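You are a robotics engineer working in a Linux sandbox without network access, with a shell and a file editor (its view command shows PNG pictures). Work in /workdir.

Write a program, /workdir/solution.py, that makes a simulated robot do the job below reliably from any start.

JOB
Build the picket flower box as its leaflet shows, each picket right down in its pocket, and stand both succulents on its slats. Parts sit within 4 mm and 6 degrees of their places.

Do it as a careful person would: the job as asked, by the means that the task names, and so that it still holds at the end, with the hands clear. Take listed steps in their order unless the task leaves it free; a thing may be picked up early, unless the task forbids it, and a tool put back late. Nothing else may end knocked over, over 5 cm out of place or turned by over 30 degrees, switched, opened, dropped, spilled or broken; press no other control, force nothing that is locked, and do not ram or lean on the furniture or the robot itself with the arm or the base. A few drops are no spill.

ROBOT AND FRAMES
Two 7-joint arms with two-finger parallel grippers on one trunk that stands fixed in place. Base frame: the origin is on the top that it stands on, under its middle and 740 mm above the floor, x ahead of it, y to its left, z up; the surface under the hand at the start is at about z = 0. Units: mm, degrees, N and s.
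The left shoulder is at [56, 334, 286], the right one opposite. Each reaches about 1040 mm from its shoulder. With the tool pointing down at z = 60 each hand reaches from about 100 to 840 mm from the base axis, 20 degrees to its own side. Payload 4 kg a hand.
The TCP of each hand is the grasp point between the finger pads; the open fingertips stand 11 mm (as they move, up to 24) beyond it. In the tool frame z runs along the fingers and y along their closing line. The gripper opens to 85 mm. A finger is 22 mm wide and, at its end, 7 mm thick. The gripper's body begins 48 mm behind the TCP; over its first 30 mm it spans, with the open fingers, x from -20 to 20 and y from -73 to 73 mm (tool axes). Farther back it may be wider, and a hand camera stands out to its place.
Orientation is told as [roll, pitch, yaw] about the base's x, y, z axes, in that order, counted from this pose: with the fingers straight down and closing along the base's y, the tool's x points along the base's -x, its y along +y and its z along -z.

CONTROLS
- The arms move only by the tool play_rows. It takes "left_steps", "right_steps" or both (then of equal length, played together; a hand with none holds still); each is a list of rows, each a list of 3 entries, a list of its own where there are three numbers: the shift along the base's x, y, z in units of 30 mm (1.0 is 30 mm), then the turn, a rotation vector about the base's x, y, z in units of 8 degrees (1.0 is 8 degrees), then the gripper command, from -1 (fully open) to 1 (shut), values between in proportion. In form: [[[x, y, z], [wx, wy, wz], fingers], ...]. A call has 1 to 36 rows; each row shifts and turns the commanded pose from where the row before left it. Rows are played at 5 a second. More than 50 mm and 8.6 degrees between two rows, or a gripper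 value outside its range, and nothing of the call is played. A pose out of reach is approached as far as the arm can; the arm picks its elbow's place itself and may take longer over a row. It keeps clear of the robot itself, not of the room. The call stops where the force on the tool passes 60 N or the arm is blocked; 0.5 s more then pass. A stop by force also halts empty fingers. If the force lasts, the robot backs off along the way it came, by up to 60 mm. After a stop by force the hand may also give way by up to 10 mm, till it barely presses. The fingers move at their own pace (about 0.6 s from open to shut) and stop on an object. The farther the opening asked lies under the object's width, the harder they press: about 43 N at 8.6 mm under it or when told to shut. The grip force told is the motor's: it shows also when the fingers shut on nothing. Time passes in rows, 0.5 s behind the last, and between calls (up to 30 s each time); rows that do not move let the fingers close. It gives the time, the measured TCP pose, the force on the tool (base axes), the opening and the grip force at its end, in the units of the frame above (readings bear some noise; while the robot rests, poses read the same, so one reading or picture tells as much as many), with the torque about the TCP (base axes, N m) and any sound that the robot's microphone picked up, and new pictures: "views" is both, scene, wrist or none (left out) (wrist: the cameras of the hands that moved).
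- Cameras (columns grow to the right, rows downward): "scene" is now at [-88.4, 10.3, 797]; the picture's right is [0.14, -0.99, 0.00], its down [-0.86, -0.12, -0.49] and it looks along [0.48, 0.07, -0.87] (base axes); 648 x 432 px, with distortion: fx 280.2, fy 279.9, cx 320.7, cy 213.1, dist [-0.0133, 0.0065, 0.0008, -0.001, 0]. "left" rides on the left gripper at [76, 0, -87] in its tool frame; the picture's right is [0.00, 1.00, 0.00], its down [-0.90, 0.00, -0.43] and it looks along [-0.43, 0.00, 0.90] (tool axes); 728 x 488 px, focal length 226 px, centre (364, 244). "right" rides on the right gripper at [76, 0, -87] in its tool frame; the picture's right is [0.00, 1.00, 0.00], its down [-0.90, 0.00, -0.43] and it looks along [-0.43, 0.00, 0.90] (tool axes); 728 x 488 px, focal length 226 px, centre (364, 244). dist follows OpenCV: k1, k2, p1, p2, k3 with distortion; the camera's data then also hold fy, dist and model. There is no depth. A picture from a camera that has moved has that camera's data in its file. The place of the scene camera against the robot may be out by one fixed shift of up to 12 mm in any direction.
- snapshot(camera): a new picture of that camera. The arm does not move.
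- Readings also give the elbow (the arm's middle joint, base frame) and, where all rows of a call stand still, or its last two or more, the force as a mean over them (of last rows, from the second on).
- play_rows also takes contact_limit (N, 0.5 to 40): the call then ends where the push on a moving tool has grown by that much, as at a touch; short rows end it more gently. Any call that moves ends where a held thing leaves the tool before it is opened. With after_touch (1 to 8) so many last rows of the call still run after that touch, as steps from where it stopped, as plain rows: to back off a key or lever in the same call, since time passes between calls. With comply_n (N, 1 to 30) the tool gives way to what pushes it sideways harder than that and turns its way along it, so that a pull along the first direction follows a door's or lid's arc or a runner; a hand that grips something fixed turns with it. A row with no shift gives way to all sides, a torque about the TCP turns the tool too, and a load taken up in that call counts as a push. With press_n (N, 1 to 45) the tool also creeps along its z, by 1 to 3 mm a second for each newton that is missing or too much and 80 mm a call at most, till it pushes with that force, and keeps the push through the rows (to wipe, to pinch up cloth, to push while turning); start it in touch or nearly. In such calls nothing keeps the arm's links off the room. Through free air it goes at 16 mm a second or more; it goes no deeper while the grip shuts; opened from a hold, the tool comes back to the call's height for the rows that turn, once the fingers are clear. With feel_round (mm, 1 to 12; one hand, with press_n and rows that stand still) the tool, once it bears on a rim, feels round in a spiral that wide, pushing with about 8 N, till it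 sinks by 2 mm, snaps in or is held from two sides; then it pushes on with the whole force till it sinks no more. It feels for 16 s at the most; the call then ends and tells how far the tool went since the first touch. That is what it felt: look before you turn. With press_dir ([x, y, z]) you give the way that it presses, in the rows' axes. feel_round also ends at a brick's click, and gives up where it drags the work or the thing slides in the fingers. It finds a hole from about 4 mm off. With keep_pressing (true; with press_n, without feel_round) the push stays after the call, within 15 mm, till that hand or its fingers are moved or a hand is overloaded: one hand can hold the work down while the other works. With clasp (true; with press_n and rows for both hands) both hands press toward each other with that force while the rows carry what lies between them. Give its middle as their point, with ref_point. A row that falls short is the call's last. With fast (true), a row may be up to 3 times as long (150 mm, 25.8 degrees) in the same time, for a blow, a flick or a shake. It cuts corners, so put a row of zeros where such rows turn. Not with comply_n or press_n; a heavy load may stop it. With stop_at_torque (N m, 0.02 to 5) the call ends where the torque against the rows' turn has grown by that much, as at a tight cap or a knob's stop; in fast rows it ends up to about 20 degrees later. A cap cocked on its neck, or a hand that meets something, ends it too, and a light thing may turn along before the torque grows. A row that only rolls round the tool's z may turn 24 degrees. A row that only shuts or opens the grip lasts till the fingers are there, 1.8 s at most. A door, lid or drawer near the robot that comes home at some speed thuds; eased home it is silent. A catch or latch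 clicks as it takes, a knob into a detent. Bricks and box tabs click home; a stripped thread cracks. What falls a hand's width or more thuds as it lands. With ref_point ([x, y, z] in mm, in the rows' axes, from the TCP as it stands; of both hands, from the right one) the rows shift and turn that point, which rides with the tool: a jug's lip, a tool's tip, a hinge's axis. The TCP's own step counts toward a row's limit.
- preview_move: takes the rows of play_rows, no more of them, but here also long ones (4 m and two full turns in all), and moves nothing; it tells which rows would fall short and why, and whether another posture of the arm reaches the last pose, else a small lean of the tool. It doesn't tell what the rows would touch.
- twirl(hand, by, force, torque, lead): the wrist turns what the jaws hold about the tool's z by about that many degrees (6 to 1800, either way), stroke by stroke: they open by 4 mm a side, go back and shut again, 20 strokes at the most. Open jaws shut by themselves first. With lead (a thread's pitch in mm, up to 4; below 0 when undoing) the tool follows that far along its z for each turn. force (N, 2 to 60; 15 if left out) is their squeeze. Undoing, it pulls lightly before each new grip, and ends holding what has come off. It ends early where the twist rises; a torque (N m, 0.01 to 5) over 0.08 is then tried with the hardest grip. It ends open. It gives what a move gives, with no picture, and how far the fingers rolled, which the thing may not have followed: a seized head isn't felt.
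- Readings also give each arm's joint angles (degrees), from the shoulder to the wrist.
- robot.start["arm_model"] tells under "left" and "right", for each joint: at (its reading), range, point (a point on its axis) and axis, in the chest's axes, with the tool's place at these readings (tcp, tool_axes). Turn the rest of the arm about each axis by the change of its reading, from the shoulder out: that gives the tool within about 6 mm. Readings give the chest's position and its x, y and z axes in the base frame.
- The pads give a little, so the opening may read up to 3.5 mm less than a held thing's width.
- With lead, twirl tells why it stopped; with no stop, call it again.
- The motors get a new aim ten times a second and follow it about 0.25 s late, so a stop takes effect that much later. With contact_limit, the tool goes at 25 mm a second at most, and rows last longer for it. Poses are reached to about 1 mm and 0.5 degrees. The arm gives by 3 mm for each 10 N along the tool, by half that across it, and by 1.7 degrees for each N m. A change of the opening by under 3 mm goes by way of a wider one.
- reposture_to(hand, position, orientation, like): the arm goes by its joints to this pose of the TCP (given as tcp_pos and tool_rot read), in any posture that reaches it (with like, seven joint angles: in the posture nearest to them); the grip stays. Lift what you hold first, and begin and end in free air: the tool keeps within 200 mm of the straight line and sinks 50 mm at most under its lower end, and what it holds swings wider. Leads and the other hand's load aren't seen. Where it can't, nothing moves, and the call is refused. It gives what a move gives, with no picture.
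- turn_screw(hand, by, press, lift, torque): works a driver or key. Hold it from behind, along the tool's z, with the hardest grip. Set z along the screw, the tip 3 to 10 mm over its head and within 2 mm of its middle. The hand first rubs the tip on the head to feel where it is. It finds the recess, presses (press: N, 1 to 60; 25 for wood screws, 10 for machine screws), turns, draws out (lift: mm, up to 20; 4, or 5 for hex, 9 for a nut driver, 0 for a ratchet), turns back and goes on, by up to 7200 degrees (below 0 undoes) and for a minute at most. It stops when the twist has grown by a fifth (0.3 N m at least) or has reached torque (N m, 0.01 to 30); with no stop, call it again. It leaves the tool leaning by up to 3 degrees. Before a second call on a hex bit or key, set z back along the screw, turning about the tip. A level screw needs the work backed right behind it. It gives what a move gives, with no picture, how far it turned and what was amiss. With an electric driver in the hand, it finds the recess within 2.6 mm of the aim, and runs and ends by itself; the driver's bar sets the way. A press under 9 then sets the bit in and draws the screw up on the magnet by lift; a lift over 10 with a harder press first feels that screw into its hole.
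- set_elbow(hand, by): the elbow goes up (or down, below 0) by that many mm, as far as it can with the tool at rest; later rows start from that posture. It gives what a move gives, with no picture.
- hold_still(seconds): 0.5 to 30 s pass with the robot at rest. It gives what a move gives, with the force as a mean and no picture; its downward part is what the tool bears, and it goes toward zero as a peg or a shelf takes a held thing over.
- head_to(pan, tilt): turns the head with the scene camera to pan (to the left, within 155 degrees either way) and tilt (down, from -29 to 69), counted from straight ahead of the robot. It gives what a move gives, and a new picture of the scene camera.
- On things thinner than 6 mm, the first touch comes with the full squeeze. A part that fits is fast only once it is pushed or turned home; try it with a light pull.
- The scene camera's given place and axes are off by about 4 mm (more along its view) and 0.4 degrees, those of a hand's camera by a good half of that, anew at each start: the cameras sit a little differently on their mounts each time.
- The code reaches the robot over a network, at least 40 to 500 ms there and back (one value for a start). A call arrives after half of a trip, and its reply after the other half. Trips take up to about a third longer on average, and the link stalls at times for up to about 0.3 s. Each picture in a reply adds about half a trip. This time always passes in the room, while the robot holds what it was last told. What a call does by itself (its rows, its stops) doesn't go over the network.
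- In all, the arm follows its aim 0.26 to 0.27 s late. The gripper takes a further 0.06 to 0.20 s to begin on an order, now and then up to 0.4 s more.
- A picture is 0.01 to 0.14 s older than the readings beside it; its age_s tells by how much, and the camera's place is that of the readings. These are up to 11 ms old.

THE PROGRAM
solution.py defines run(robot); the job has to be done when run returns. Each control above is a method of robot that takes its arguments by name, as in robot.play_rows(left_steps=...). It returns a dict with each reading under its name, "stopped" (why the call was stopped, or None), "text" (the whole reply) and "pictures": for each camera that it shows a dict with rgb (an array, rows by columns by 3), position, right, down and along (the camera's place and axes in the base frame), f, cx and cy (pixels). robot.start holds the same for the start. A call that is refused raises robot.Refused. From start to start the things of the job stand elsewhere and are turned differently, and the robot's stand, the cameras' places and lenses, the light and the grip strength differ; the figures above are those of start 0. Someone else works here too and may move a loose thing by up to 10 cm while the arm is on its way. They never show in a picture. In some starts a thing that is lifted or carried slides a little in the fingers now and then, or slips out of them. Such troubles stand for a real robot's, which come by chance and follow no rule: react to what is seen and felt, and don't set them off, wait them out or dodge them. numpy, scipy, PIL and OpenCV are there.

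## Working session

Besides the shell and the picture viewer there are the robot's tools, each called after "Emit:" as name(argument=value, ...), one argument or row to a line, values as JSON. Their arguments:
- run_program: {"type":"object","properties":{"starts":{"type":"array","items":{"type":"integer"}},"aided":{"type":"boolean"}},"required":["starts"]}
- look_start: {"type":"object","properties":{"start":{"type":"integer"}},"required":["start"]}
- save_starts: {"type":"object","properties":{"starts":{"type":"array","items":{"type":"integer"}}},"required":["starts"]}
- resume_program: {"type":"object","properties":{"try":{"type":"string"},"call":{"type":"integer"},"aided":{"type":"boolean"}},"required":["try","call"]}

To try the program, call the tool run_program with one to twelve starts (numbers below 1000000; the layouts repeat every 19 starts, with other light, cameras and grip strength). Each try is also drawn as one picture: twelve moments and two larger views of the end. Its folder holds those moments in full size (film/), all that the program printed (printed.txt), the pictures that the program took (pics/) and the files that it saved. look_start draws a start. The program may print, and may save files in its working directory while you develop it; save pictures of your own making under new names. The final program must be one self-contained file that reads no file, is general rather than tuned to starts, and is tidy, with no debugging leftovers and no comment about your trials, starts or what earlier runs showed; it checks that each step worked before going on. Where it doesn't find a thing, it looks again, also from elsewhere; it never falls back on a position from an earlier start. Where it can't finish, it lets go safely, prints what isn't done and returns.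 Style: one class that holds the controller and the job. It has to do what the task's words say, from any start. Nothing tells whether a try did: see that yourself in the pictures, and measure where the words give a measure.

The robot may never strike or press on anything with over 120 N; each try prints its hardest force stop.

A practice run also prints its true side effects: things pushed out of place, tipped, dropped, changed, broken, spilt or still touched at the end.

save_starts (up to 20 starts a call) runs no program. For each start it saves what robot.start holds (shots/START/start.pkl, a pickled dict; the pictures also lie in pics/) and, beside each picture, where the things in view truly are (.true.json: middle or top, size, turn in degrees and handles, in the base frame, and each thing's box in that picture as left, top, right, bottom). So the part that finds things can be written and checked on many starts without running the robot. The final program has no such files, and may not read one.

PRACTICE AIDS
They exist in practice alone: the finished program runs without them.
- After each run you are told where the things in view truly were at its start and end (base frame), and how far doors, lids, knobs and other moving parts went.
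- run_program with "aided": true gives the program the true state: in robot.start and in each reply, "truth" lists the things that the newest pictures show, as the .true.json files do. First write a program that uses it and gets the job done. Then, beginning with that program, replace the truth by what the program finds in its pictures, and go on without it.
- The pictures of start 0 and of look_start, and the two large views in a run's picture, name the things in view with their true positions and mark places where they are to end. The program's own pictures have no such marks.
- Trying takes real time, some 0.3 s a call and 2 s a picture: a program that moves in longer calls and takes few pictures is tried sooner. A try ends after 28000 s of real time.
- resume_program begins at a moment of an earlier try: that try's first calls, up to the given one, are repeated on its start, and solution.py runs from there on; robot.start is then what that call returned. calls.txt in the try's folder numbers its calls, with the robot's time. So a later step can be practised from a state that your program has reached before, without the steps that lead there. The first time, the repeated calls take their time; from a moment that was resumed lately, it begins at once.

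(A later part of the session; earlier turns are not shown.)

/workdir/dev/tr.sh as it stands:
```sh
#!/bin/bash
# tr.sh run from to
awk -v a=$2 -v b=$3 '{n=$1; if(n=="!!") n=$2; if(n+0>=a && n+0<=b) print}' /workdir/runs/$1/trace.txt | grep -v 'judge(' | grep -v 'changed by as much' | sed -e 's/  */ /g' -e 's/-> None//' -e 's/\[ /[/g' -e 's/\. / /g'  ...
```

View /workdir/runs/022_start95/film.png

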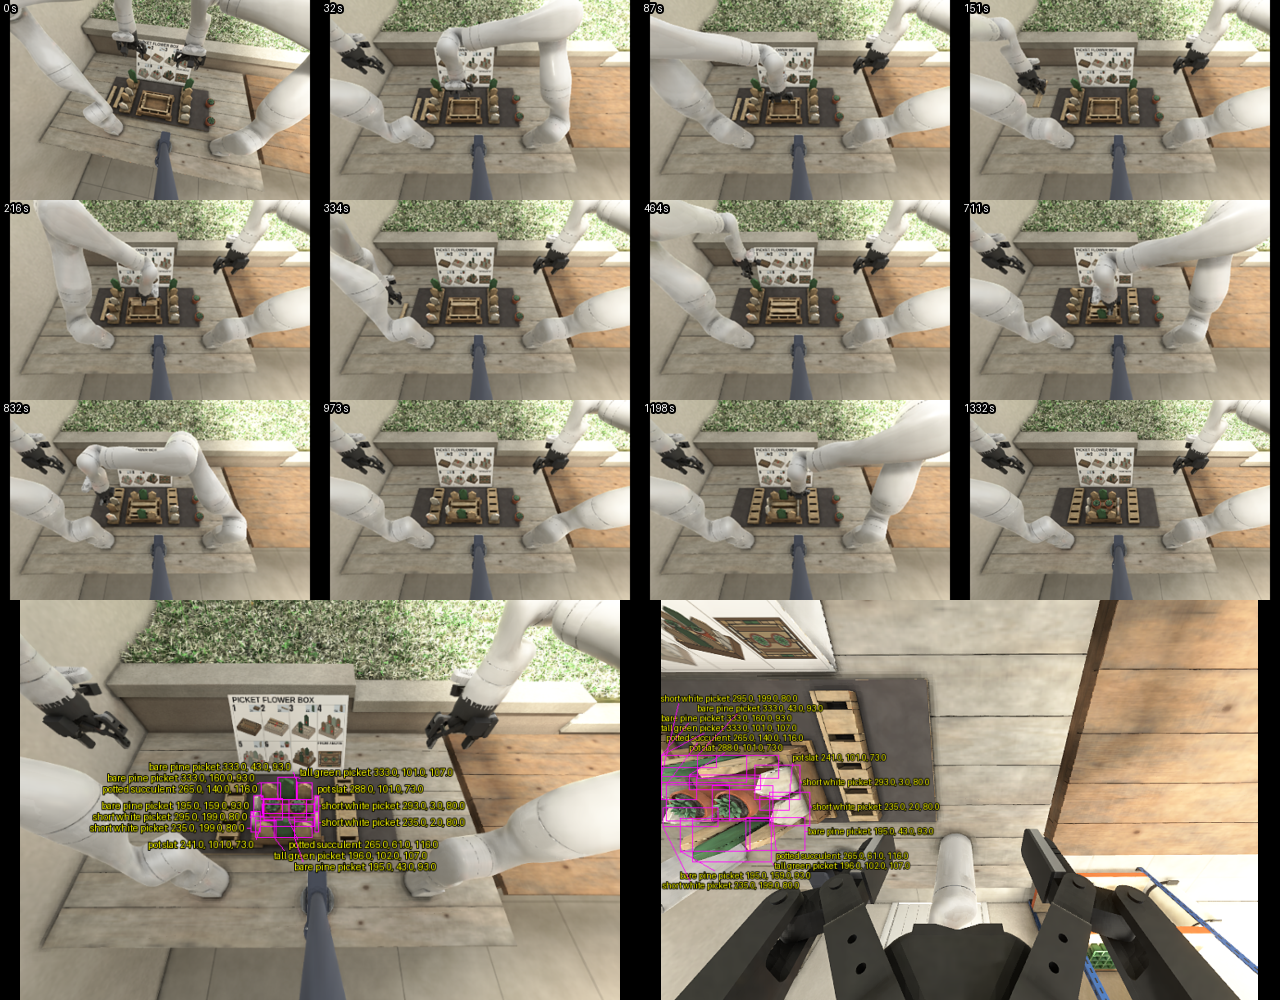

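Emit:
run_program(
  starts=[76,113,108,110,111,112,114,115,126,128,130,132],
  aided=false,
)

```text
start 76: the program ran to its end; ended at 1065 s after 393 calls; force stops 0; side effects: none; picture: runs/023_start76/film.png
truly, at the start (base frame, mm): pot slat middle [280.0, 445.0, 19.0], turned 0.0 degrees; potted succulent middle [205.0, -272.0, 48.0], turned 17.0 degrees; pot slat middle [280.0, 385.0, 19.0], turned 0.0 degrees; potted succulent middle [343.0, -273.0, 48.0], turned 2.0 degrees; tall green picket middle [426.0, 305.0, 97.0], turned -90.0 degrees; tall green picket middle [426.0, -105.0, 97.0], turned -90.0 degrees; bare pine picket middle [368.0, 305.0, 83.0], turned -90.0 degrees; bare pine picket middle [368.0, -105.0, 83.0], turned -90.0 degrees; bare pine picket middle [252.0, 305.0, 83.0], turned -90.0 degrees; bare pine picket middle [310.0, -105.0, 83.0], turned -90.0 degrees; short white picket middle [194.0, 305.0, 70.0], turned -90.0 degrees; short white picket middle [310.0, 305.0, 70.0], turned -90.0 degrees; short white picket middle [194.0, -105.0, 70.0], turned -90.0 degrees; short white picket middle [252.0, -105.0, 70.0], turned -90.0 degrees; flower box leaflet middle [580.0, 100.0, 133.0], turned -90.0 degrees; flower box frame middle [265.0, 100.0, 43.0], turned -90.0 degrees
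truly, at the end (base frame, mm): pot slat middle [288.0, 101.0, 73.0], turned -91.0 degrees; potted succulent middle [266.0, 61.0, 116.0], turned -28.0 degrees; pot slat middle [243.0, 101.0, 73.0], turned -90.0 degrees; potted succulent middle [266.0, 142.0, 116.0], turned 124.0 degrees; tall green picket middle [334.0, 100.0, 107.0], turned 89.0 degrees; tall green picket middle [197.0, 100.0, 107.0], turned -90.0 degrees; bare pine picket middle [335.0, 159.0, 93.0], turned 89.0 degrees; bare pine picket middle [197.0, 42.0, 93.0], turned 90.0 degrees; bare pine picket middle [196.0, 160.0, 93.0], turned -90.0 degrees; bare pine picket middle [334.0, 42.0, 93.0], turned -90.0 degrees; short white picket middle [294.0, 3.0, 80.0], turned 180.0 degrees; short white picket middle [236.0, 2.0, 80.0], turned 0.0 degrees; short white picket middle [296.0, 199.0, 80.0], turned 180.0 degrees; short white picket middle [237.0, 199.0, 80.0], turned 0.0 degrees
 59 detour(<slat [ 13.4 285.4 12. 0. 0. -0. ] L>, seat(slat [-23. 0. 66.])) -> move(left <slat [ 13.4 285.4 12. 0. 0. -0. ] L> cos
 364 pick(move(left <pot [ -60.1 -372. 12. 0. 0. 0. ] R> cost 75 grip [-13.5 -0. 50.2 -63.5 153.3 -8.4] open 74/74 to [ -0. -40. 8
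calls 393 clock 1064.7 probes 15

start 113: the program ran to its end; ended at 1131 s after 440 calls; force stops 0; side effects: none; picture: runs/023_start113/film.png
truly, at the start (base frame, mm): pot slat middle [330.0, 345.0, 19.0], turned 0.0 degrees; potted succulent middle [146.0, -369.0, 26.0], turned -136.0 degrees; pot slat middle [330.0, 285.0, 19.0], turned 0.0 degrees; potted succulent middle [401.0, -286.0, 48.0], turned -25.0 degrees; tall green picket middle [476.0, 205.0, 97.0], turned -90.0 degrees; tall green picket middle [476.0, -205.0, 97.0], turned -90.0 degrees; bare pine picket middle [418.0, 205.0, 83.0], turned -90.0 degrees; bare pine picket middle [418.0, -205.0, 83.0], turned -90.0 degrees; bare pine picket middle [302.0, 205.0, 83.0], turned -90.0 degrees; bare pine picket middle [360.0, -205.0, 83.0], turned -90.0 degrees; short white picket middle [244.0, 205.0, 70.0], turned -90.0 degrees; short white picket middle [360.0, 205.0, 70.0], turned -90.0 degrees; short white picket middle [244.0, -205.0, 70.0], turned -90.0 degrees; short white picket middle [302.0, -205.0, 70.0], turned -90.0 degrees; flower box leaflet middle [643.0, 76.0, 133.0], turned -87.0 degrees; flower box frame middle [315.0, 0.0, 43.0], turned -90.0 degrees
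truly, at the end (base frame, mm): pot slat middle [293.0, 0.0, 73.0], turned -90.0 degrees; potted succulent middle [317.0, -41.0, 116.0], turned 71.0 degrees; pot slat middle [339.0, -1.0, 73.0], turned 90.0 degrees; potted succulent middle [316.0, 40.0, 116.0], turned 96.0 degrees; tall green picket middle [385.0, 1.0, 107.0], turned 90.0 degrees; tall green picket middle [247.0, 0.0, 107.0], turned -90.0 degrees; bare pine picket middle [384.0, 59.0, 93.0], turned 90.0 degrees; bare pine picket middle [247.0, -58.0, 93.0], turned 90.0 degrees; bare pine picket middle [247.0, 59.0, 93.0], turned 90.0 degrees; bare pine picket middle [385.0, -58.0, 93.0], turned -90.0 degrees; short white picket middle [345.0, -98.0, 80.0], turned 0.0 degrees; short white picket middle [287.0, 98.0, 80.0], turned 0.0 degrees; short white picket middle [345.0, 99.0, 80.0], turned 0.0 degrees; short white picket middle [287.0, -97.0, 80.0], turned 0.0 degrees
325 travel RAISED the part slipped out of the fingers
326 STOP stopped in row 1 (right hand): the held thing left the tool; the commanded pose is now the
326 travel RAISED the arm was stopped: stopped in row 1 (right hand): the held thing left the tool; the commanded pose is now the measured one
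 326 hunt(<white [ 29.1 -139.1 186.4 -0.3 -0.1 -0.2] S LOST>) -> None <white [ 28.3 -140.6 12. 0. 0. -0.7] L> cpu24
 380 detour(<pot [-134.6 -370.2 19.6 -113.8 1.4 138. ] L>, seat(pot [ 0. -40. 80.])) -> move(right <pot [-134.6 -370.2 19.6 -113.8
 395 detour(<pot [-122.6 -515.3 19.6 -60.9 61.3 73.8] L>, seat(pot [ 0. -40. 80.])) -> move(left <pot [-122.6 -515.3 19.6 -60.9 61
calls 440 clock 1131.2 probes 16

start 108: the program ran to its end; ended at 1070 s after 447 calls; force stops 0; side effects: none; picture: runs/023_start108/film.png
truly, at the start (base frame, mm): pot slat middle [280.0, 345.0, 19.0], turned 0.0 degrees; potted succulent middle [204.0, -359.0, 48.0], turned 17.0 degrees; pot slat middle [280.0, 285.0, 19.0], turned 0.0 degrees; potted succulent middle [385.0, -348.0, 48.0], turned 5.0 degrees; tall green picket middle [426.0, 205.0, 97.0], turned -90.0 degrees; tall green picket middle [426.0, -205.0, 97.0], turned -90.0 degrees; bare pine picket middle [368.0, 205.0, 83.0], turned -90.0 degrees; bare pine picket middle [368.0, -205.0, 83.0], turned -90.0 degrees; bare pine picket middle [252.0, 205.0, 83.0], turned -90.0 degrees; bare pine picket middle [310.0, -205.0, 83.0], turned -90.0 degrees; short white picket middle [194.0, 205.0, 70.0], turned -90.0 degrees; short white picket middle [310.0, 205.0, 70.0], turned -90.0 degrees; short white picket middle [194.0, -205.0, 70.0], turned -90.0 degrees; short white picket middle [252.0, -205.0, 70.0], turned -90.0 degrees; flower box leaflet middle [591.0, -127.0, 133.0], turned -92.0 degrees; flower box frame middle [265.0, 0.0, 43.0], turned -90.0 degrees
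truly, at the end (base frame, mm): pot slat middle [241.0, 0.0, 73.0], turned -90.0 degrees; potted succulent middle [265.0, -39.0, 116.0], turned 1.0 degrees; pot slat middle [288.0, 1.0, 73.0], turned 90.0 degrees; potted succulent middle [264.0, 42.0, 116.0], turned 6.0 degrees; tall green picket middle [333.0, 0.0, 107.0], turned 90.0 degrees; tall green picket middle [196.0, 1.0, 107.0], turned 90.0 degrees; bare pine picket middle [333.0, 59.0, 93.0], turned 90.0 degrees; bare pine picket middle [334.0, -57.0, 93.0], turned 90.0 degrees; bare pine picket middle [196.0, 59.0, 93.0], turned -90.0 degrees; bare pine picket middle [196.0, -57.0, 93.0], turned 90.0 degrees; short white picket middle [235.0, 98.0, 80.0], turned -180.0 degrees; short white picket middle [294.0, 99.0, 80.0], turned 0.0 degrees; short white picket middle [235.0, -97.0, 80.0], turned 0.0 degrees; short white picket middle [294.0, -98.0, 80.0], turned 0.0 degrees

calls 447 clock 1069.4 probes 17

start 110: the program ran to its end; ended at 1156 s after 407 calls; force stops 0; side effects: none; picture: runs/023_start110/film.png
truly, at the start (base frame, mm): pot slat middle [280.0, 245.0, 19.0], turned 0.0 degrees; potted succulent middle [188.0, -406.0, 48.0], turned 99.0 degrees; pot slat middle [280.0, 185.0, 19.0], turned 0.0 degrees; potted succulent middle [367.0, -372.0, 48.0], turned 180.0 degrees; tall green picket middle [426.0, 105.0, 97.0], turned -90.0 degrees; tall green picket middle [426.0, -305.0, 97.0], turned -90.0 degrees; bare pine picket middle [368.0, 105.0, 83.0], turned -90.0 degrees; bare pine picket middle [368.0, -305.0, 83.0], turned -90.0 degrees; bare pine picket middle [252.0, 105.0, 83.0], turned -90.0 degrees; bare pine picket middle [310.0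, -305.0, 83.0], turned -90.0 degrees; short white picket middle [194.0, 105.0, 70.0], turned -90.0 degrees; short white picket middle [310.0, 105.0, 70.0], turned -90.0 degrees; short white picket middle [194.0, -305.0, 70.0], turned -90.0 degrees; short white picket middle [252.0, -305.0, 70.0], turned -90.0 degrees; flower box leaflet middle [591.0, -127.0, 133.0], turned -89.0 degrees; flower box frame middle [265.0, -100.0, 43.0], turned -90.0 degrees
truly, at the end (base frame, mm): pot slat middle [241.0, -102.0, 73.0], turned -90.0 degrees; potted succulent middle [266.0, -141.0, 116.0], turned 174.0 degrees; pot slat middle [288.0, -100.0, 73.0], turned -90.0 degrees; potted succulent middle [265.0, -61.0, 116.0], turned -180.0 degrees; tall green picket middle [196.0, -101.0, 107.0], turned -90.0 degrees; tall green picket middle [334.0, -100.0, 107.0], turned 90.0 degrees; bare pine picket middle [196.0, -159.0, 93.0], turned 90.0 degrees; bare pine picket middle [335.0, -158.0, 93.0], turned 90.0 degrees; bare pine picket middle [333.0, -41.0, 93.0], turned 90.0 degrees; bare pine picket middle [196.0, -42.0, 93.0], turned 90.0 degrees; short white picket middle [294.0, -2.0, 80.0], turned -179.0 degrees; short white picket middle [236.0, -2.0, 80.0], turned -180.0 degrees; short white picket middle [295.0, -198.0, 80.0], turned 0.0 degrees; short white picket middle [237.0, -198.0, 80.0], turned 0.0 degrees
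 85 is_seated(<slat [-23. -0. 66. 0. 0. -90.] S seated>, [view15]) -> False 
calls 407 clock 1155.4 probes 14

start 111: the program ran to its end; ended at 1570 s after 539 calls; force stops 0; side effects: none; picture: runs/023_start111/film.png
truly, at the start (base frame, mm): pot slat middle [330.0, 395.0, 19.0], turned 0.0 degrees; potted succulent middle [150.0, -277.0, 26.0], turned 93.0 degrees; pot slat middle [330.0, 335.0, 19.0], turned 0.0 degrees; potted succulent middle [377.0, -367.0, 26.0], turned -4.0 degrees; tall green picket middle [476.0, 255.0, 97.0], turned -90.0 degrees; tall green picket middle [476.0, -155.0, 97.0], turned -90.0 degrees; bare pine picket middle [418.0, 255.0, 83.0], turned -90.0 degrees; bare pine picket middle [418.0, -155.0, 83.0], turned -90.0 degrees; bare pine picket middle [302.0, 255.0, 83.0], turned -90.0 degrees; bare pine picket middle [360.0, -155.0, 83.0], turned -90.0 degrees; short white picket middle [244.0, 255.0, 70.0], turned -90.0 degrees; short white picket middle [360.0, 255.0, 70.0], turned -90.0 degrees; short white picket middle [244.0, -155.0, 70.0], turned -90.0 degrees; short white picket middle [302.0, -155.0, 70.0], turned -90.0 degrees; flower box leaflet middle [646.0, 18.0, 133.0], turned -90.0 degrees; picket board middle [360.0, 50.0, 19.0], turned -90.0 degrees
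truly, at the end (base frame, mm): pot slat middle [339.0, 50.0, 73.0], turned -90.0 degrees; potted succulent middle [315.0, 12.0, 116.0], turned -56.0 degrees; pot slat middle [292.0, 49.0, 73.0], turned -90.0 degrees; potted succulent middle [315.0, 91.0, 116.0], turned -102.0 degrees; tall green picket middle [383.0, 51.0, 107.0], turned 90.0 degrees; tall green picket middle [246.0, 49.0, 107.0], turned -90.0 degrees; bare pine picket middle [384.0, -8.0, 93.0], turned 90.0 degrees; bare pine picket middle [383.0, 110.0, 93.0], turned 90.0 degrees; bare pine picket middle [246.0, 109.0, 93.0], turned -90.0 degrees; bare pine picket middle [246.0, -8.0, 93.0], turned -90.0 degrees; short white picket middle [345.0, -48.0, 80.0], turned -180.0 degrees; short white picket middle [285.0, 148.0, 80.0], turned -180.0 degrees; short white picket middle [286.0, -48.0, 80.0], turned 0.0 degrees; short white picket middle [343.0, 148.0, 80.0], turned 0.0 degrees
 37 hunt(<white [0. 0. 0. 0. 0. 0.] None LOST>) -> None <white [-71.7 204.4 12. 0.3 0.3 90. ] S> cpu71
 103 detour(<slat [ 14.7 283.9 12. 0. 0. 0.2] L>, seat(slat [-23. 0. 66.])) -> move(left <slat [ 14.7 283.9 12. 0. 0. 0.2] L> cost
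 407 pick(move(right <white [-71.7 204.4 12. 0.3 0.3 90. ] S> cost 48 grip [ -0. -0. 94. -180. -0. -0.] open 30/30 to [ 29.3 -98.3
 413 hunt(<white [-71.7 204.4 12. 0.3 0.3 90. ] S LOST>) -> None <white [-71.2 205.5 12. 0.7 -0.3 90.4] S> cpu17
 486 detour(<pot [-130.9 -330.7 19.6 -112.1 4.8 135.9] L>, seat(pot [ 0. -40. 80.])) -> move(left <pot [-130.9 -330.7 19.6 -112.1 
calls 539 clock 1568.8 probes 17

start 112: the program ran to its end; ended at 1149 s after 442 calls; force stops 0; side effects: none; picture: runs/023_start112/film.png
truly, at the start (base frame, mm): pot slat middle [330.0, 345.0, 19.0], turned 0.0 degrees; potted succulent middle [265.0, -280.0, 48.0], turned -101.0 degrees; pot slat middle [340.0, 270.0, 19.0], turned 175.0 degrees; potted succulent middle [427.0, -318.0, 48.0], turned 107.0 degrees; tall green picket middle [476.0, 205.0, 97.0], turned -90.0 degrees; tall green picket middle [476.0, -205.0, 97.0], turned -90.0 degrees; bare pine picket middle [418.0, 205.0, 83.0], turned -90.0 degrees; bare pine picket middle [418.0, -205.0, 83.0], turned -90.0 degrees; bare pine picket middle [302.0, 205.0, 83.0], turned -90.0 degrees; bare pine picket middle [360.0, -205.0, 83.0], turned -90.0 degrees; short white picket middle [244.0, 205.0, 70.0], turned -90.0 degrees; short white picket middle [360.0, 205.0, 70.0], turned -90.0 degrees; short white picket middle [244.0, -205.0, 70.0], turned -90.0 degrees; short white picket middle [302.0, -205.0, 70.0], turned -90.0 degrees; picket board middle [360.0, 0.0, 19.0], turned -90.0 degrees; flower box leaflet middle [639.0, -98.0, 133.0], turned -91.0 degrees
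truly, at the end (base frame, mm): pot slat middle [338.0, 0.0, 73.0], turned -90.0 degrees; potted succulent middle [316.0, 40.0, 116.0], turned -101.0 degrees; pot slat middle [293.0, 0.0, 73.0], turned -90.0 degrees; potted succulent middle [316.0, -40.0, 116.0], turned 137.0 degrees; tall green picket middle [384.0, 1.0, 107.0], turned 90.0 degrees; tall green picket middle [247.0, 0.0, 107.0], turned 90.0 degrees; bare pine picket middle [384.0, 59.0, 93.0], turned 90.0 degrees; bare pine picket middle [247.0, -57.0, 93.0], turned 90.0 degrees; bare pine picket middle [247.0, 59.0, 93.0], turned -90.0 degrees; bare pine picket middle [385.0, -59.0, 93.0], turned 90.0 degrees; short white picket middle [345.0, 99.0, 80.0], turned -180.0 degrees; short white picket middle [287.0, 99.0, 80.0], turned 0.0 degrees; short white picket middle [346.0, -97.0, 80.0], turned 0.0 degrees; short white picket middle [287.0, -97.0, 80.0], turned 0.0 degrees
 58 detour(<slat [ 24.2 269.7 12. 0. 0. -4.5] L>, seat(slat [-23. 0. 66.])) -> None cpu3
 58 settle(<slat [ 24.2 269.7 12. 0. 0. -4.5] L>) -> False 
 58 drag(<slat [ 24.2 269.7 12. 0. 0. -4.5] L>) -> None <slat [ 24.2 269.7 12. 0. 0. -4.5] L LOST>
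 63 hunt(<slat [ 24.2 269.7 12. 0. 0. -4.5] L LOST>) -> None <slat [ 46.4 307.8 12. 0. 0. 174.9] L> cpu14
calls 442 clock 1148.3 probes 17

start 114: the program ran to its end; ended at 1100 s after 435 calls; force stops 0; side effects: none; picture: runs/023_start114/film.png
truly, at the start (base frame, mm): pot slat middle [280.0, 445.0, 19.0], turned 0.0 degrees; potted succulent middle [205.0, -272.0, 48.0], turned 17.0 degrees; pot slat middle [280.0, 385.0, 19.0], turned 0.0 degrees; potted succulent middle [343.0, -273.0, 48.0], turned 2.0 degrees; tall green picket middle [426.0, 305.0, 97.0], turned -90.0 degrees; tall green picket middle [426.0, -105.0, 97.0], turned -90.0 degrees; bare pine picket middle [368.0, 305.0, 83.0], turned -90.0 degrees; bare pine picket middle [368.0, -105.0, 83.0], turned -90.0 degrees; bare pine picket middle [252.0, 305.0, 83.0], turned -90.0 degrees; bare pine picket middle [310.0, -105.0, 83.0], turned -90.0 degrees; short white picket middle [194.0, 305.0, 70.0], turned -90.0 degrees; short white picket middle [310.0, 305.0, 70.0], turned -90.0 degrees; short white picket middle [194.0, -105.0, 70.0], turned -90.0 degrees; short white picket middle [252.0, -105.0, 70.0], turned -90.0 degrees; flower box leaflet middle [580.0, 100.0, 133.0], turned -90.0 degrees; picket board middle [310.0, 100.0, 19.0], turned -90.0 degrees
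truly, at the end (base frame, mm): pot slat middle [289.0, 100.0, 73.0], turned -90.0 degrees; potted succulent middle [266.0, 60.0, 116.0], turned 1.0 degrees; pot slat middle [242.0, 100.0, 73.0], turned -90.0 degrees; potted succulent middle [266.0, 141.0, 116.0], turned 2.0 degrees; tall green picket middle [335.0, 99.0, 107.0], turned 90.0 degrees; tall green picket middle [197.0, 101.0, 107.0], turned 90.0 degrees; bare pine picket middle [335.0, 159.0, 93.0], turned -90.0 degrees; bare pine picket middle [197.0, 42.0, 93.0], turned 90.0 degrees; bare pine picket middle [196.0, 159.0, 93.0], turned -90.0 degrees; bare pine picket middle [334.0, 42.0, 93.0], turned -90.0 degrees; short white picket middle [295.0, 3.0, 80.0], turned -180.0 degrees; short white picket middle [295.0, 199.0, 80.0], turned -180.0 degrees; short white picket middle [237.0, 2.0, 80.0], turned 0.0 degrees; short white picket middle [237.0, 199.0, 80.0], turned 0.0 degrees
 74 detour(<slat [ 14.7 285.4 12. 0. 0. 0. ] L>, seat(slat [-23. 0. 66.])) -> move(left <slat [ 14.7 285.4 12. 0. 0. 0. ] L> cost 
 281 pick(move(right <white [-71.6 204.9 12. 0.2 0.5 89.6] S> cost 51 grip [ -0. -0. 94. -180. 0. -0.] open 30/30 to [-29.3 98.3 2
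calls 435 clock 1099.5 probes 17

start 115: the program ran to its end; ended at 756 s after 303 calls; force stops 0; side effects: none; picture: runs/023_start115/film.png
truly, at the start (base frame, mm): pot slat middle [280.0, 245.0, 19.0], turned 0.0 degrees; potted succulent middle [179.0, -412.0, 48.0], turned -71.0 degrees; pot slat middle [280.0, 185.0, 19.0], turned 0.0 degrees; potted succulent middle [392.0, -430.0, 48.0], turned 34.0 degrees; tall green picket middle [426.0, 105.0, 97.0], turned -90.0 degrees; tall green picket middle [426.0, -305.0, 97.0], turned -90.0 degrees; bare pine picket middle [368.0, 105.0, 83.0], turned -90.0 degrees; bare pine picket middle [368.0, -305.0, 83.0], turned -90.0 degrees; bare pine picket middle [252.0, 105.0, 83.0], turned -90.0 degrees; bare pine picket middle [310.0, -305.0, 83.0], turned -90.0 degrees; short white picket middle [194.0, 105.0, 70.0], turned -90.0 degrees; short white picket middle [310.0, 105.0, 70.0], turned -90.0 degrees; short white picket middle [194.0, -305.0, 70.0], turned -90.0 degrees; short white picket middle [252.0, -305.0, 70.0], turned -90.0 degrees; flower box leaflet middle [594.0, -97.0, 133.0], turned -90.0 degrees; flower box frame middle [265.0, -100.0, 43.0], turned -90.0 degrees
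truly, at the end (base frame, mm): pot slat middle [242.0, -99.0, 73.0], turned -90.0 degrees; potted succulent middle [179.0, -412.0, 48.0], turned -71.0 degrees; pot slat middle [289.0, -99.0, 73.0], turned 90.0 degrees; potted succulent middle [392.0, -430.0, 48.0], turned 34.0 degrees; tall green picket middle [196.0, -100.0, 107.0], turned 90.0 degrees; tall green picket middle [334.0, -101.0, 107.0], turned 90.0 degrees; bare pine picket middle [64.0, -234.0, 6.0], turned 45.0 degrees; bare pine picket middle [334.0, -158.0, 93.0], turned 90.0 degrees; bare pine picket middle [252.0, 105.0, 83.0], turned -90.0 degrees; bare pine picket middle [310.0, -305.0, 83.0], turned -90.0 degrees; short white picket middle [194.0, 105.0, 70.0], turned -90.0 degrees; short white picket middle [310.0, 105.0, 70.0], turned -90.0 degrees; short white picket middle [194.0, -305.0, 70.0], turned -90.0 degrees; short white picket middle [252.0, -305.0, 70.0], turned -90.0 degrees
Stopped early: a pine picket could not be put in its place
Not done: the pine picket at x -69, y -59 of the frame
Not done: the pine picket at x 69, y 59 of the frame
Not done: the pine picket at x -69, y 59 of the frame
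Not done: the white picket at x -29, y 98 of the frame
Not done: the white picket at x 29, y 98 of the frame
Not done: the white picket at x -29, y -98 of the frame
Not done: the white picket at x 29, y -98 of the frame
Not done: the succulent at x 0, y 40 of the frame
Not done: the succulent at x 0, y -40 of the frame
47 STOP stopped in row 11 (right hand): the held thing left the tool; the commanded pose is now th
47 travel RAISED the part slipped out of the fingers
 49 hunt(<slat [ 14.8 284. 180.1 -0.1 -0.1 0.1] L LOST>) -> None <slat [ 15.8 281.9 12. 0. 0. 0. ] L> cpu14
260 travel RAISED no free way for the left hand
263 travel RAISED row 28 steps farther than a row can; nothing moved
264 recover RAISED the arm fell short of its aim
265 recover RAISED the arm fell short of its aim
266 recover RAISED the arm fell short of its aim
267 recover RAISED the arm fell short of its aim
268 recover RAISED the arm fell short of its aim
269 recover RAISED the arm fell short of its aim
270 recover RAISED the arm fell short of its aim
271 recover RAISED the arm fell short of its aim
272 recover RAISED the arm fell short of its aim
calls 303 clock 755.2 probes 9

start 126: the program ran to its end; ended at 1023 s after 446 calls; force stops 0; side effects: none; picture: runs/023_start126/film.png
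truly, at the start (base frame, mm): pot slat middle [330.0, 245.0, 19.0], turned 0.0 degrees; potted succulent middle [141.0, -395.0, 26.0], turned 87.0 degrees; pot slat middle [330.0, 185.0, 19.0], turned 0.0 degrees; potted succulent middle [367.0, -378.0, 48.0], turned -178.0 degrees; tall green picket middle [476.0, 105.0, 97.0], turned -90.0 degrees; tall green picket middle [476.0, -305.0, 97.0], turned -90.0 degrees; bare pine picket middle [418.0, 105.0, 83.0], turned -90.0 degrees; bare pine picket middle [418.0, -305.0, 83.0], turned -90.0 degrees; bare pine picket middle [302.0, 105.0, 83.0], turned -90.0 degrees; bare pine picket middle [360.0, -305.0, 83.0], turned -90.0 degrees; short white picket middle [244.0, 105.0, 70.0], turned -90.0 degrees; short white picket middle [360.0, 105.0, 70.0], turned -90.0 degrees; short white picket middle [244.0, -305.0, 70.0], turned -90.0 degrees; short white picket middle [302.0, -305.0, 70.0], turned -90.0 degrees; flower box leaflet middle [639.0, -71.0, 133.0], turned -92.0 degrees; flower box frame middle [315.0, -100.0, 43.0], turned -90.0 degrees
truly, at the end (base frame, mm): pot slat middle [293.0, -102.0, 73.0], turned 90.0 degrees; potted succulent middle [316.0, -142.0, 116.0], turned 56.0 degrees; pot slat middle [340.0, -100.0, 73.0], turned 90.0 degrees; potted succulent middle [315.0, -61.0, 116.0], turned -179.0 degrees; tall green picket middle [247.0, -100.0, 107.0], turned -90.0 degrees; tall green picket middle [384.0, -101.0, 107.0], turned -90.0 degrees; bare pine picket middle [247.0, -42.0, 93.0], turned -90.0 degrees; bare pine picket middle [385.0, -160.0, 93.0], turned 90.0 degrees; bare pine picket middle [384.0, -42.0, 93.0], turned -90.0 degrees; bare pine picket middle [248.0, -160.0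, 93.0], turned 90.0 degrees; short white picket middle [287.0, -3.0, 80.0], turned -180.0 degrees; short white picket middle [345.0, -3.0, 80.0], turned 180.0 degrees; short white picket middle [287.0, -199.0, 80.0], turned 0.0 degrees; short white picket middle [344.0, -199.0, 80.0], turned 0.0 degrees
 401 detour(<pot [-140.4 -293.2 19.6 112.7 3.6 -136.7] L>, seat(pot [ 0. -40. 80.])) -> move(right <pot [-140.4 -293.2 19.6 112.7 
calls 446 clock 1023.4 probes 15

start 128: the program ran to its end; ended at 1079 s after 444 calls; force stops 0; side effects: none; picture: runs/023_start128/film.png
truly, at the start (base frame, mm): pot slat middle [330.0, 295.0, 19.0], turned 0.0 degrees; potted succulent middle [162.0, -227.0, 27.0], turned -136.0 degrees; pot slat middle [330.0, 235.0, 19.0], turned 0.0 degrees; potted succulent middle [390.0, -365.0, 48.0], turned -10.0 degrees; tall green picket middle [476.0, 155.0, 97.0], turned -90.0 degrees; tall green picket middle [476.0, -255.0, 97.0], turned -90.0 degrees; bare pine picket middle [418.0, 155.0, 83.0], turned -90.0 degrees; bare pine picket middle [418.0, -255.0, 83.0], turned -90.0 degrees; bare pine picket middle [302.0, 155.0, 83.0], turned -90.0 degrees; bare pine picket middle [360.0, -255.0, 83.0], turned -90.0 degrees; short white picket middle [244.0, 155.0, 70.0], turned -90.0 degrees; short white picket middle [360.0, 155.0, 70.0], turned -90.0 degrees; short white picket middle [244.0, -255.0, 70.0], turned -90.0 degrees; short white picket middle [302.0, -255.0, 70.0], turned -90.0 degrees; flower box leaflet middle [651.0, -17.0, 133.0], turned -88.0 degrees; flower box frame middle [315.0, -50.0, 43.0], turned -90.0 degrees
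truly, at the end (base frame, mm): pot slat middle [293.0, -50.0, 73.0], turned -90.0 degrees; potted succulent middle [316.0, -90.0, 116.0], turned -176.0 degrees; pot slat middle [339.0, -50.0, 73.0], turned 89.0 degrees; potted succulent middle [316.0, -10.0, 116.0], turned -10.0 degrees; tall green picket middle [384.0, -50.0, 107.0], turned 90.0 degrees; tall green picket middle [246.0, -49.0, 107.0], turned -90.0 degrees; bare pine picket middle [385.0, 8.0, 93.0], turned 90.0 degrees; bare pine picket middle [246.0, -108.0, 93.0], turned -90.0 degrees; bare pine picket middle [247.0, 9.0, 93.0], turned -90.0 degrees; bare pine picket middle [384.0, -109.0, 93.0], turned -90.0 degrees; short white picket middle [346.0, 47.0, 80.0], turned 180.0 degrees; short white picket middle [287.0, 48.0, 80.0], turned 0.0 degrees; short white picket middle [287.0, -149.0, 80.0], turned 0.0 degrees; short white picket middle [344.0, -148.0, 80.0], turned 180.0 degrees
 377 detour(<pot [-122. -194.2 19.6 -98.4 26.4 119.4] L>, seat(pot [ 0. -40. 80.])) -> move(left <pot [-122. -194.2 19.6 -98.4 26.
 398 detour(<pot [-169.9 45.2 19.6 -60.4 61.5 73.3] L>, seat(pot [ 0. -40. 80.])) -> move(right <pot [-169.9 45.2 19.6 -60.4 61.5 
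calls 444 clock 1078.9 probes 16

start 130: the program ran to its end; ended at 1255 s after 480 calls; force stops 0; side effects: none; picture: runs/023_start130/film.png
truly, at the start (base frame, mm): pot slat middle [330.0, 395.0, 19.0], turned 0.0 degrees; potted succulent middle [150.0, -277.0, 26.0], turned 93.0 degrees; pot slat middle [330.0, 335.0, 19.0], turned 0.0 degrees; potted succulent middle [377.0, -367.0, 26.0], turned -4.0 degrees; tall green picket middle [476.0, 255.0, 97.0], turned -90.0 degrees; tall green picket middle [476.0, -155.0, 97.0], turned -90.0 degrees; bare pine picket middle [418.0, 255.0, 83.0], turned -90.0 degrees; bare pine picket middle [418.0, -155.0, 83.0], turned -90.0 degrees; bare pine picket middle [302.0, 255.0, 83.0], turned -90.0 degrees; bare pine picket middle [360.0, -155.0, 83.0], turned -90.0 degrees; short white picket middle [244.0, 255.0, 70.0], turned -90.0 degrees; short white picket middle [360.0, 255.0, 70.0], turned -90.0 degrees; short white picket middle [244.0, -155.0, 70.0], turned -90.0 degrees; short white picket middle [302.0, -155.0, 70.0], turned -90.0 degrees; flower box frame middle [315.0, 50.0, 43.0], turned -90.0 degrees; picket board middle [360.0, 50.0, 19.0], turned -90.0 degrees
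truly, at the end (base frame, mm): pot slat middle [339.0, 51.0, 73.0], turned -90.0 degrees; potted succulent middle [316.0, 11.0, 116.0], turned -56.0 degrees; pot slat middle [292.0, 50.0, 73.0], turned 90.0 degrees; potted succulent middle [315.0, 91.0, 116.0], turned -101.0 degrees; tall green picket middle [384.0, 50.0, 107.0], turned 90.0 degrees; tall green picket middle [246.0, 50.0, 107.0], turned -90.0 degrees; bare pine picket middle [384.0, -8.0, 93.0], turned 90.0 degrees; bare pine picket middle [384.0, 108.0, 93.0], turned 90.0 degrees; bare pine picket middle [247.0, 109.0, 93.0], turned -90.0 degrees; bare pine picket middle [247.0, -8.0, 93.0], turned -90.0 degrees; short white picket middle [345.0, -48.0, 80.0], turned -180.0 degrees; short white picket middle [286.0, 149.0, 80.0], turned 0.0 degrees; short white picket middle [286.0, -47.0, 80.0], turned 0.0 degrees; short white picket middle [345.0, 148.0, 80.0], turned 0.0 degrees
 71 detour(<slat [ 14.3 285. 12. 0. 0. 0.2] L>, seat(slat [-23. 0. 66.])) -> move(left <slat [ 14.3 285. 12. 0. 0. 0.2] L> cost 15
81 STOP stopped in row 11 (left hand): the held thing left the tool; the commanded pose is now the
81 travel RAISED the part slipped out of the fingers
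 83 hunt(<slat [117.7 479.8 97.3 0. -0.2 -44.9] L LOST>) -> None <slat [ 84.8 402.2 0. 0. 0. 3.6] L> cpu11
 95 detour(<slat [ 84.8 402.2 0. 0. 0. 3.6] L>, seat(slat [-23. 0. 66.])) -> None 
 95 settle(<slat [ 84.8 402.2 0. 0. 0. 3.6] L>) -> False 
 95 drag(<slat [ 84.8 402.2 0. 0. 0. 3.6] L>) -> None <slat [ 84.8 402.2 0. 0. 0. 3.6] L LOST>
 100 hunt(<slat [ 84.8 402.2 0. 0. 0. 3.6] L LOST>) -> None <slat [106.4 437.5 0. 0. 0. 3. ] L> cpu11
 432 detour(<pot [-130.8 -331.1 19.6 -112.1 4.7 136. ] L>, seat(pot [ 0. -40. 80.])) -> move(left <pot [-130.8 -331.1 19.6 -112.1 
calls 480 clock 1254.9 probes 16

start 132: the program ran to its end; ended at 1117 s after 462 calls; force stops 0; side effects: none; picture: runs/023_start132/film.png
truly, at the start (base frame, mm): pot slat middle [330.0, 345.0, 19.0], turned 0.0 degrees; potted succulent middle [146.0, -369.0, 26.0], turned -136.0 degrees; pot slat middle [330.0, 285.0, 19.0], turned 0.0 degrees; potted succulent middle [401.0, -286.0, 48.0], turned -25.0 degrees; tall green picket middle [476.0, 205.0, 97.0], turned -90.0 degrees; tall green picket middle [476.0, -205.0, 97.0], turned -90.0 degrees; bare pine picket middle [418.0, 205.0, 83.0], turned -90.0 degrees; bare pine picket middle [418.0, -205.0, 83.0], turned -90.0 degrees; bare pine picket middle [302.0, 205.0, 83.0], turned -90.0 degrees; bare pine picket middle [360.0, -205.0, 83.0], turned -90.0 degrees; short white picket middle [244.0, 205.0, 70.0], turned -90.0 degrees; short white picket middle [360.0, 205.0, 70.0], turned -90.0 degrees; short white picket middle [244.0, -205.0, 70.0], turned -90.0 degrees; short white picket middle [302.0, -205.0, 70.0], turned -90.0 degrees; flower box leaflet middle [643.0, 76.0, 133.0], turned -87.0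 degrees; flower box frame middle [315.0, 0.0, 43.0], turned -90.0 degrees
truly, at the end (base frame, mm): pot slat middle [293.0, 0.0, 73.0], turned -90.0 degrees; potted succulent middle [314.0, -39.0, 116.0], turned 65.0 degrees; pot slat middle [339.0, 1.0, 73.0], turned 90.0 degrees; potted succulent middle [317.0, 41.0, 116.0], turned -25.0 degrees; tall green picket middle [384.0, 1.0, 107.0], turned 89.0 degrees; tall green picket middle [246.0, 1.0, 107.0], turned 90.0 degrees; bare pine picket middle [385.0, 60.0, 93.0], turned -90.0 degrees; bare pine picket middle [247.0, -58.0, 93.0], turned -90.0 degrees; bare pine picket middle [247.0, 59.0, 93.0], turned -90.0 degrees; bare pine picket middle [384.0, -58.0, 93.0], turned -90.0 degrees; short white picket middle [345.0, -98.0, 80.0], turned 180.0 degrees; short white picket middle [286.0, 99.0, 80.0], turned 0.0 degrees; short white picket middle [345.0, 98.0, 80.0], turned 0.0 degrees; short white picket middle [287.0, -97.0, 80.0], turned 0.0 degrees
 396 detour(<pot [-134.4 -370.2 19.6 -113.7 1.5 138. ] L>, seat(pot [ 0. -40. 80.])) -> move(right <pot [-134.4 -370.2 19.6 -113.7
 415 detour(<pot [-126.5 -515. 19.6 -61.6 60.8 74.7] L>, seat(pot [ 0. -40. 80.])) -> move(left <pot [-126.5 -515. 19.6 -61.6 60.8
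calls 462 clock 1116.5 probes 17
```

```bash
cd /workdir && dev/tr.sh 023_start115 125 303 220 | grep -v 'track_frame' | head -110
```

```text
 127 track_load(right, view21)  [-19.5 0.4 33 0.2 -166.3 0 ]
 127 lay_in(right, seat(slat [-23 0 66]), [-23 0 66 0 0 -90], 1) -> False [-19.6 0.4 33.1 0.2 -166.7 0 ]
 128 sink( -13, 1.50, 10) -> 0.10 off [-0.1 -1.8] F [0.6, -0.8, 1.2] T [-0.12, 0.01, 0.0]
 135 sink( -5, 1.20, 6) -> 4.65 off [0.1 0.8] F [-0.3, 0.1, 0.0] T [-0.04, 0.04, -0.04]
 138 sink( -5, 1.20, 6) -> 4.65 off [0 2.9] F [0.8, -0.5, 0.8] T [0.02, 0.01, -0.03]
 139 plain_ground(right, [-23 0 98 0 0 -90]) -> [-23 -15 98 0 0 -90] 
 139 travel(right, [-23.5 11.6 125.7 120.1 120.3 -14 ])  q[44 25 -21 118 19 52 13]
 142 track_load(right, view22)  [-19.4 0.7 32.5 0.3 -164.4 0 ]
 142 lay_in(right, seat(slat [-23 0 66]), [-23 0 66 0 0 -90], 2) -> True [-18.9 0.7 34 0.3 -164.1 0 ]
 143 sink( -13, 1.50, 10) -> 1.59 off [-1.2 -0.6] F [0.5, 0.1, -0.2] T [0.0, -0.02, -0.01]
 150 sink( -5, 1.20, 6) -> -0.25 off [-1.3 0.4] F [0.5, 0.3, 1.0] T [0.09, -0.04, -0.04]
 151 release(right, 37.00)  
 153 inspect([<slat [-23 0 66 0 0 -90] S seated>], right)  
 153 travel(right, [-60 0 270 180 0 0], 85.00)  q[47 -2 -10 116 0 66 -57]
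 156 is_seated(<slat [-23 0 66 0 0 -90] S seated>, [view23]) -> True 
156 fill(seat(green [68.8 0 22 ]))  
 156 pick(move(right <green [161.3 -204.7 12 0 -0.1 89.7] S> cost 31 grip [0 0 148 0 180 0] open 30/30 to [68.8 0 22 0 0 -90 ])) -> True gap 12.0
 156 travel(right, [161 -204.9 223.8 -126.8 127.5 0 ], 30.00)  q[17 14 17 108 -5 59 -88]
 159 confirm(<green [161.3 -204.7 12 0 -0.1 89.7] S>, [view24]) -> True <green [160.8 -204.5 12 -0.2 0.3 89.8] S>
 159 spot(green, [view24], [[arr, [1.50, 1.50, 0, 1.50, 1.50, 0.70]]], <green [161.3 -204.7 12 0 -0.1 89.7] S>) -> <green [160.8 -204.5 12 -0.2 0.3 89.8] S> 
 163 put(right, seat(green [68.8 0 22 ]), [68.8 0 22 0 0 -90 ]) -> True 
 163 travel(right, [100.8 0.3 249.6 -127.2 -127.2 -0.2])  q[22 15 -18 102 5 65 48]
 166 track_load(right, view25)  [-1.9 0.4 147.8 0 179.8 0 ]
 168 sink( 55.00, 5.00, 5) -> 53.95 off [0.5 0.8] F [1.0, -0.6, -0.6] T [-0.01, 0.01, 0.0]
 170 sink( 47.00, 3.00, 5) -> 49.45 off [1.6 -0.3] F [0.6, -0.6, 0.3] T [-0.03, 0.03, -0.03]
 173 sink( 28.00, 1.20, 5) -> 28.25 off [-0.8 -0.7] F [-0.7, -0.9, 0.0] T [-0.02, -0.02, -0.02]
 174 sink( 6, 5.00, 12) -> 4.65 off [0 -0.6] F [0.1, 0.5, -0.2] T [0.1, -0.01, 0.05]
 175 sink( -14, 1.20, 4) -> -0.15 off [0.1 -0.8] F [0.1, 0.5, 1.5] T [0.03, 0.02, 0.01]
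 176 release(right, 30.00)  
 178 inspect([<green [68.8 0 22 0 0 -90 ] S seated>], right)  
 178 travel(right, [-60 0 270 180 0 0], 85.00)  q[37 -2 -20 115 0 66 -56]
 181 is_seated(<green [68.8 0 22 0 0 -90 ] S seated>, [view26]) -> True 
181 fill(seat(green [-68.8 0 22 ]))  
 181 pick(move(left <green [161.1 204.8 12 0.3 0 90.4] S> cost 41 grip [0 0 148 -180 0 0] open 30/30 to [-68.8 0 22 0 0 -90 ])) -> True gap 12.1
 181 travel(left, [161.7 204.2 223.8 -126.6 -127.5 -0.1], 30.00)  q[24 22 -10 96 4 63 -126]
 181 travel(right, [74.3 -439.9 340 180 0.1 0 ], 85.00)  q[-15 5 24 95 -2 80 40]
 186 confirm(<green [161.1 204.8 12 0.3 0 90.4] S>, [view27]) -> True <green [161.7 205.2 12 0.2 -0.5 89.9] S>
 186 spot(green, [view27], [[arr, [1.50, 1.50, 0, 1.50, 1.50, 0.70]]], <green [161.1 204.8 12 0.3 0 90.4] S>) -> <green [161.7 205.2 12 0.2 -0.5 89.9] S> 
 190 put(left, seat(green [-68.8 0 22 ]), [-68.8 0 22 0 0 -90 ]) -> True 
 190 travel(left, [-100.8 0.1 250.3 -127.2 127.2 0.1])  q[42 31 -55 89 26 74 -10]
 193 track_load(left, view28)  [-0.6 0.3 148.3 -180 0 -0.5]
 194 sink( 55.00, 5.00, 5) -> 56.00 off [0 0.2] F [0.8, -0.2, 0.1] T [-0.01, -0.01, -0.01]
 197 sink( 47.00, 3.00, 5) -> 46.50 off [-2.8 -0.5] F [0.7, 1.4, -1.0] T [0.0, 0.02, -0.02]
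 203 sink( 28.00, 1.20, 5) -> 27.70 off [-0.1 -0.8] F [0.5, -0.5, -0.3] T [-0.02, -0.01, 0.0]
 204 sink( 6, 5.00, 12) -> 5.91 off [-0.1 0.1] F [0.5, -0.9, 0.0] T [0.0, 0.02, 0.01]
 205 sink( -14, 1.20, 4) -> 2.70 off [-0.2 -0.4] F [0.9, 0.4, 0.0] T [-0.01, -0.11, -0.02]
 206 release(left, 30.00)  
 208 inspect([<green [-68.8 0 22 0 0 -90 ] S seated>], left)  
 208 travel(left, [-60 0 270 180 0 0], 85.00)  q[51 25 -31 86 13 73 -83]
 211 is_seated(<green [-68.8 0 22 0 0 -90 ] S seated>, [view29]) -> True 
211 fill(seat(pine [68.8 -58.6 22 ]))  
 211 pick(move(right <pine [102.7 -205.5 12 -0.2 0.4 90.3] S> cost 36 grip [0 0 120 0 180 0] open 30/30 to [68.8 -58.6 22 0 0 -90 ])) -> True gap 11.9
 211 travel(right, [103 -204.7 195.8 127.3 -126.7 0.3], 30.00)  q[18 9 15 120 -3 52 -91]
 211 travel(left, [75.9 439.9 340 180 -0.1 0 ], 85.00)  q[-9 -4 -6 104 0 80 3]
 216 confirm(<pine [102.7 -205.5 12 -0.2 0.4 90.3] S>, [view30]) -> True <pine [102.1 -204.8 12 -0.3 0.4 90 ] S>
 216 spot(pine, [view30], [[arr, [1.50, 1.50, 0, 1.50, 1.50, 0.70]]], <pine [102.7 -205.5 12 -0.2 0.4 90.3] S>) -> <pine [102.1 -204.8 12 -0.3 0.4 90 ] S> 
 219 put(right, seat(pine [68.8 -58.6 22 ]), [68.8 -58.6 22 0 0 -90 ]) -> True 
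 219 travel(right, [100.8 -58.2 333.7 -127.2 -127.2 -0.3])  q[20 6 -10 95 1 78 60]
 222 track_load(right, view31)  [-6.8 0.2 144 0 176.7 0 ]
 224 sink( 55.00, 5.00, 5) -> 53.75 off [1.5 0.5] F [1.0, 0.6, -0.5] T [0.0, -0.01, 0.01]
 227 sink( 47.00, 3.00, 5) -> 46.75 off [1.4 0.4] F [-0.8, -0.5, -0.9] T [0.03, 0.0, -0.02]
 233 sink( 28.00, 1.20, 5) -> 27.84 off [0 -0.5] F [-1.5, 0.2, 0.1] T [-0.13, 0.05, 0.05]
 234 sink( 6, 5.00, 12) -> 6.14 off [-0.2 -0.4] F [-0.5, -0.2, -0.3] T [-0.16, 0.06, -0.01]
 235 sink( -14, 1.20, 4) -> -3.95 off [-0.1 -0.6] F [0.3, -1.0, 0.8] T [-0.07, 0.04, 0.01]
 236 release(right, 30.00)  
 238 inspect([<pine [68.8 -58.6 22 0 0 -90 ] S seated>], right)  
 238 travel(right, [-60 0 270 180 0 0], 85.00)  q[38 -2 -18 115 -1 66 -56]
 241 is_seated(<pine [68.8 -58.6 22 0 0 -90 ] S seated>, [view32]) -> True 
241 fill(seat(pine [-68.8 -58.6 22 ])) RAISED a pine picket could not be put in its place
 241 pick(move(left <pine [102.6 204.7 12 -0.1 0.3 90 ] S> cost 42 grip [0 0 120 -180 0 0] open 30/30 to [-68.8 -58.6 22 0 0 -90 ])) -> True gap 12.2
 241 travel(left, [103.1 205.1 195.8 127.2 127.3 -0.4], 30.00)  q[26 18 -13 108 4 55 -130]
 241 travel(right, [74.6 -439.8 340 180 0.2 0 ], 85.00)  q[-13 5 27 96 -2 80 40]
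 246 confirm(<pine [102.6 204.7 12 -0.1 0.3 90 ] S>, [view33]) -> True <pine [102.7 205.1 12 0.3 -0.6 90.1] S>
 246 spot(pine, [view33], [[arr, [1.50, 1.50, 0, 1.50, 1.50, 0.70]]], <pine [102.6 204.7 12 -0.1 0.3 90 ] S>) -> <pine [102.7 205.1 12 0.3 -0.6 90.1] S> 
 254 put(left, seat(pine [-68.8 -58.6 22 ]), [-68.8 -58.6 22 0 0 -90 ]) RAISED no free way for the left hand
 254 travel(left, [-100.8 -58.8 333.3 127.2 -127.2 0.2])  q[52 34 -52 67 27 91 -8]
 257 track_load(left, view34)  [26 0.5 117.9 -179 0 18.6]
 259 sink( 55.00, 5.00, 5) -> 147.64 off [-1.8 -0.1] F [-0.2, -1.4, 1.6] T [-0.03, 0.01, -0.03]
 260 travel(left, [-100.3 -57.4 334.8 -121 121 12.6]) RAISED no free way for the left hand
 260 recover() RAISED row 28 steps farther than a row can; nothing moved
 261 put(left, seat(pine [103 -205 12]), [103 -205 12 0 0 90]) RAISED row 28 steps farther than a row can; nothing moved
 261 travel(left, [102.5 -286.2 296.8 121 121 -12.6]) RAISED row 28 steps farther than a row can; nothing moved
 263 recover() RAISED the arm fell short of its aim
 !! 264 play_rows ['left hand out of reach, approached as far as the arm can: row 6 (row 6: joint 6 at its end (1 is at the shoulder); short by 6.0 mm and 0.0 degrees)']
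 264 recover() RAISED the arm fell short of its aim
 265 recover() RAISED the arm fell short of its aim
 !! 266 play_rows ['left hand out of reach, approached as far as the arm can: row 3 (row 3: joint 6 at its end (1 is at the shoulder); short by 3.0 mm and 1.0 degrees)']
 266 recover() RAISED the arm fell short of its aim
 !! 267 play_rows ['left hand out of reach, approached as far as the arm can: row 7 (row 7: joint 6 at its end (1 is at the shoulder); short by 4.0 mm and 1.0 degrees)']
 267 recover() RAISED the arm fell short of its aim
 !! 268 play_rows ['left hand out of reach, approached as far as the arm can: row 3 (row 3: joint 6 at its end (1 is at the shoulder); short by 6.0 mm and 0.0 degrees)']
 268 recover() RAISED the arm fell short of its aim
 !! 269 play_rows ['left hand out of reach, approached as far as the arm can: row 2 (row 2: joint 6 at its end (1 is at the shoulder); short by 4.0 mm and 0.0 degrees)']
 269 recover() RAISED the arm fell short of its aim
 !! 270 play_rows ['left hand out of reach, approached as far as the arm can: row 3 (row 3: joint 6 at its end (1 is at the shoulder); short by 4.0 mm and 1.0 degrees)']
 270 recover() RAISED the arm fell short of its aim
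 !! 271 play_rows ['left hand out of reach, approached as far as the arm can: row 5 (row 5: joint 6 at its end (1 is at the shoulder); short by 3.0 mm and 1.0 degrees)']
 271 recover() RAISED the arm fell short of its aim
 !! 272 play_rows ['left hand out of reach, approached as far as the arm can: row 2 (row 2: joint 6 at its end (1 is at the shoulder); short by 3.0 mm and 0.0 degrees)']
 272 recover() RAISED the arm fell short of its aim
 !! 273 play_rows ['left hand out of reach, approached as far as the arm can: row 2 (row 2: joint 6 at its end (1 is at the shoulder); short by 3.0 mm and 0.0 degrees)']
 273 recover() RAISED the arm fell short of its aim
 !! 274 play_rows ['left hand out of reach, approached as far as the arm can: row 6 (row 6: joint 6 at its end (1 is at the shoulder); short by 4.0 mm and 1.0 degrees)']
 274 recover() RAISED the arm fell short of its aim
 !! 275 play_rows ['left hand out of reach, approached as far as the arm can: row 6 (row 6: joint 6 at its end (1 is at the shoulder); short by 6.0 mm and 0.0 degrees)']
 275 recover() RAISED the arm fell short of its aim
 !! 276 play_rows ['left hand out of reach, approached as far as the arm can: row 2 (row 2: joint 6 at its end (1 is at the shoulder); short by 4.0 mm and 0.0 degrees)']
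 276 recover() RAISED the arm fell short of its aim
 !! 277 play_rows ['left hand out of reach, approached as far as the arm can: row 2 (row 2: joint 6 at its end (1 is at the shoulder); short by 3.0 mm and 0.0 degrees)']
 277 recover() RAISED the arm fell short of its aim
```

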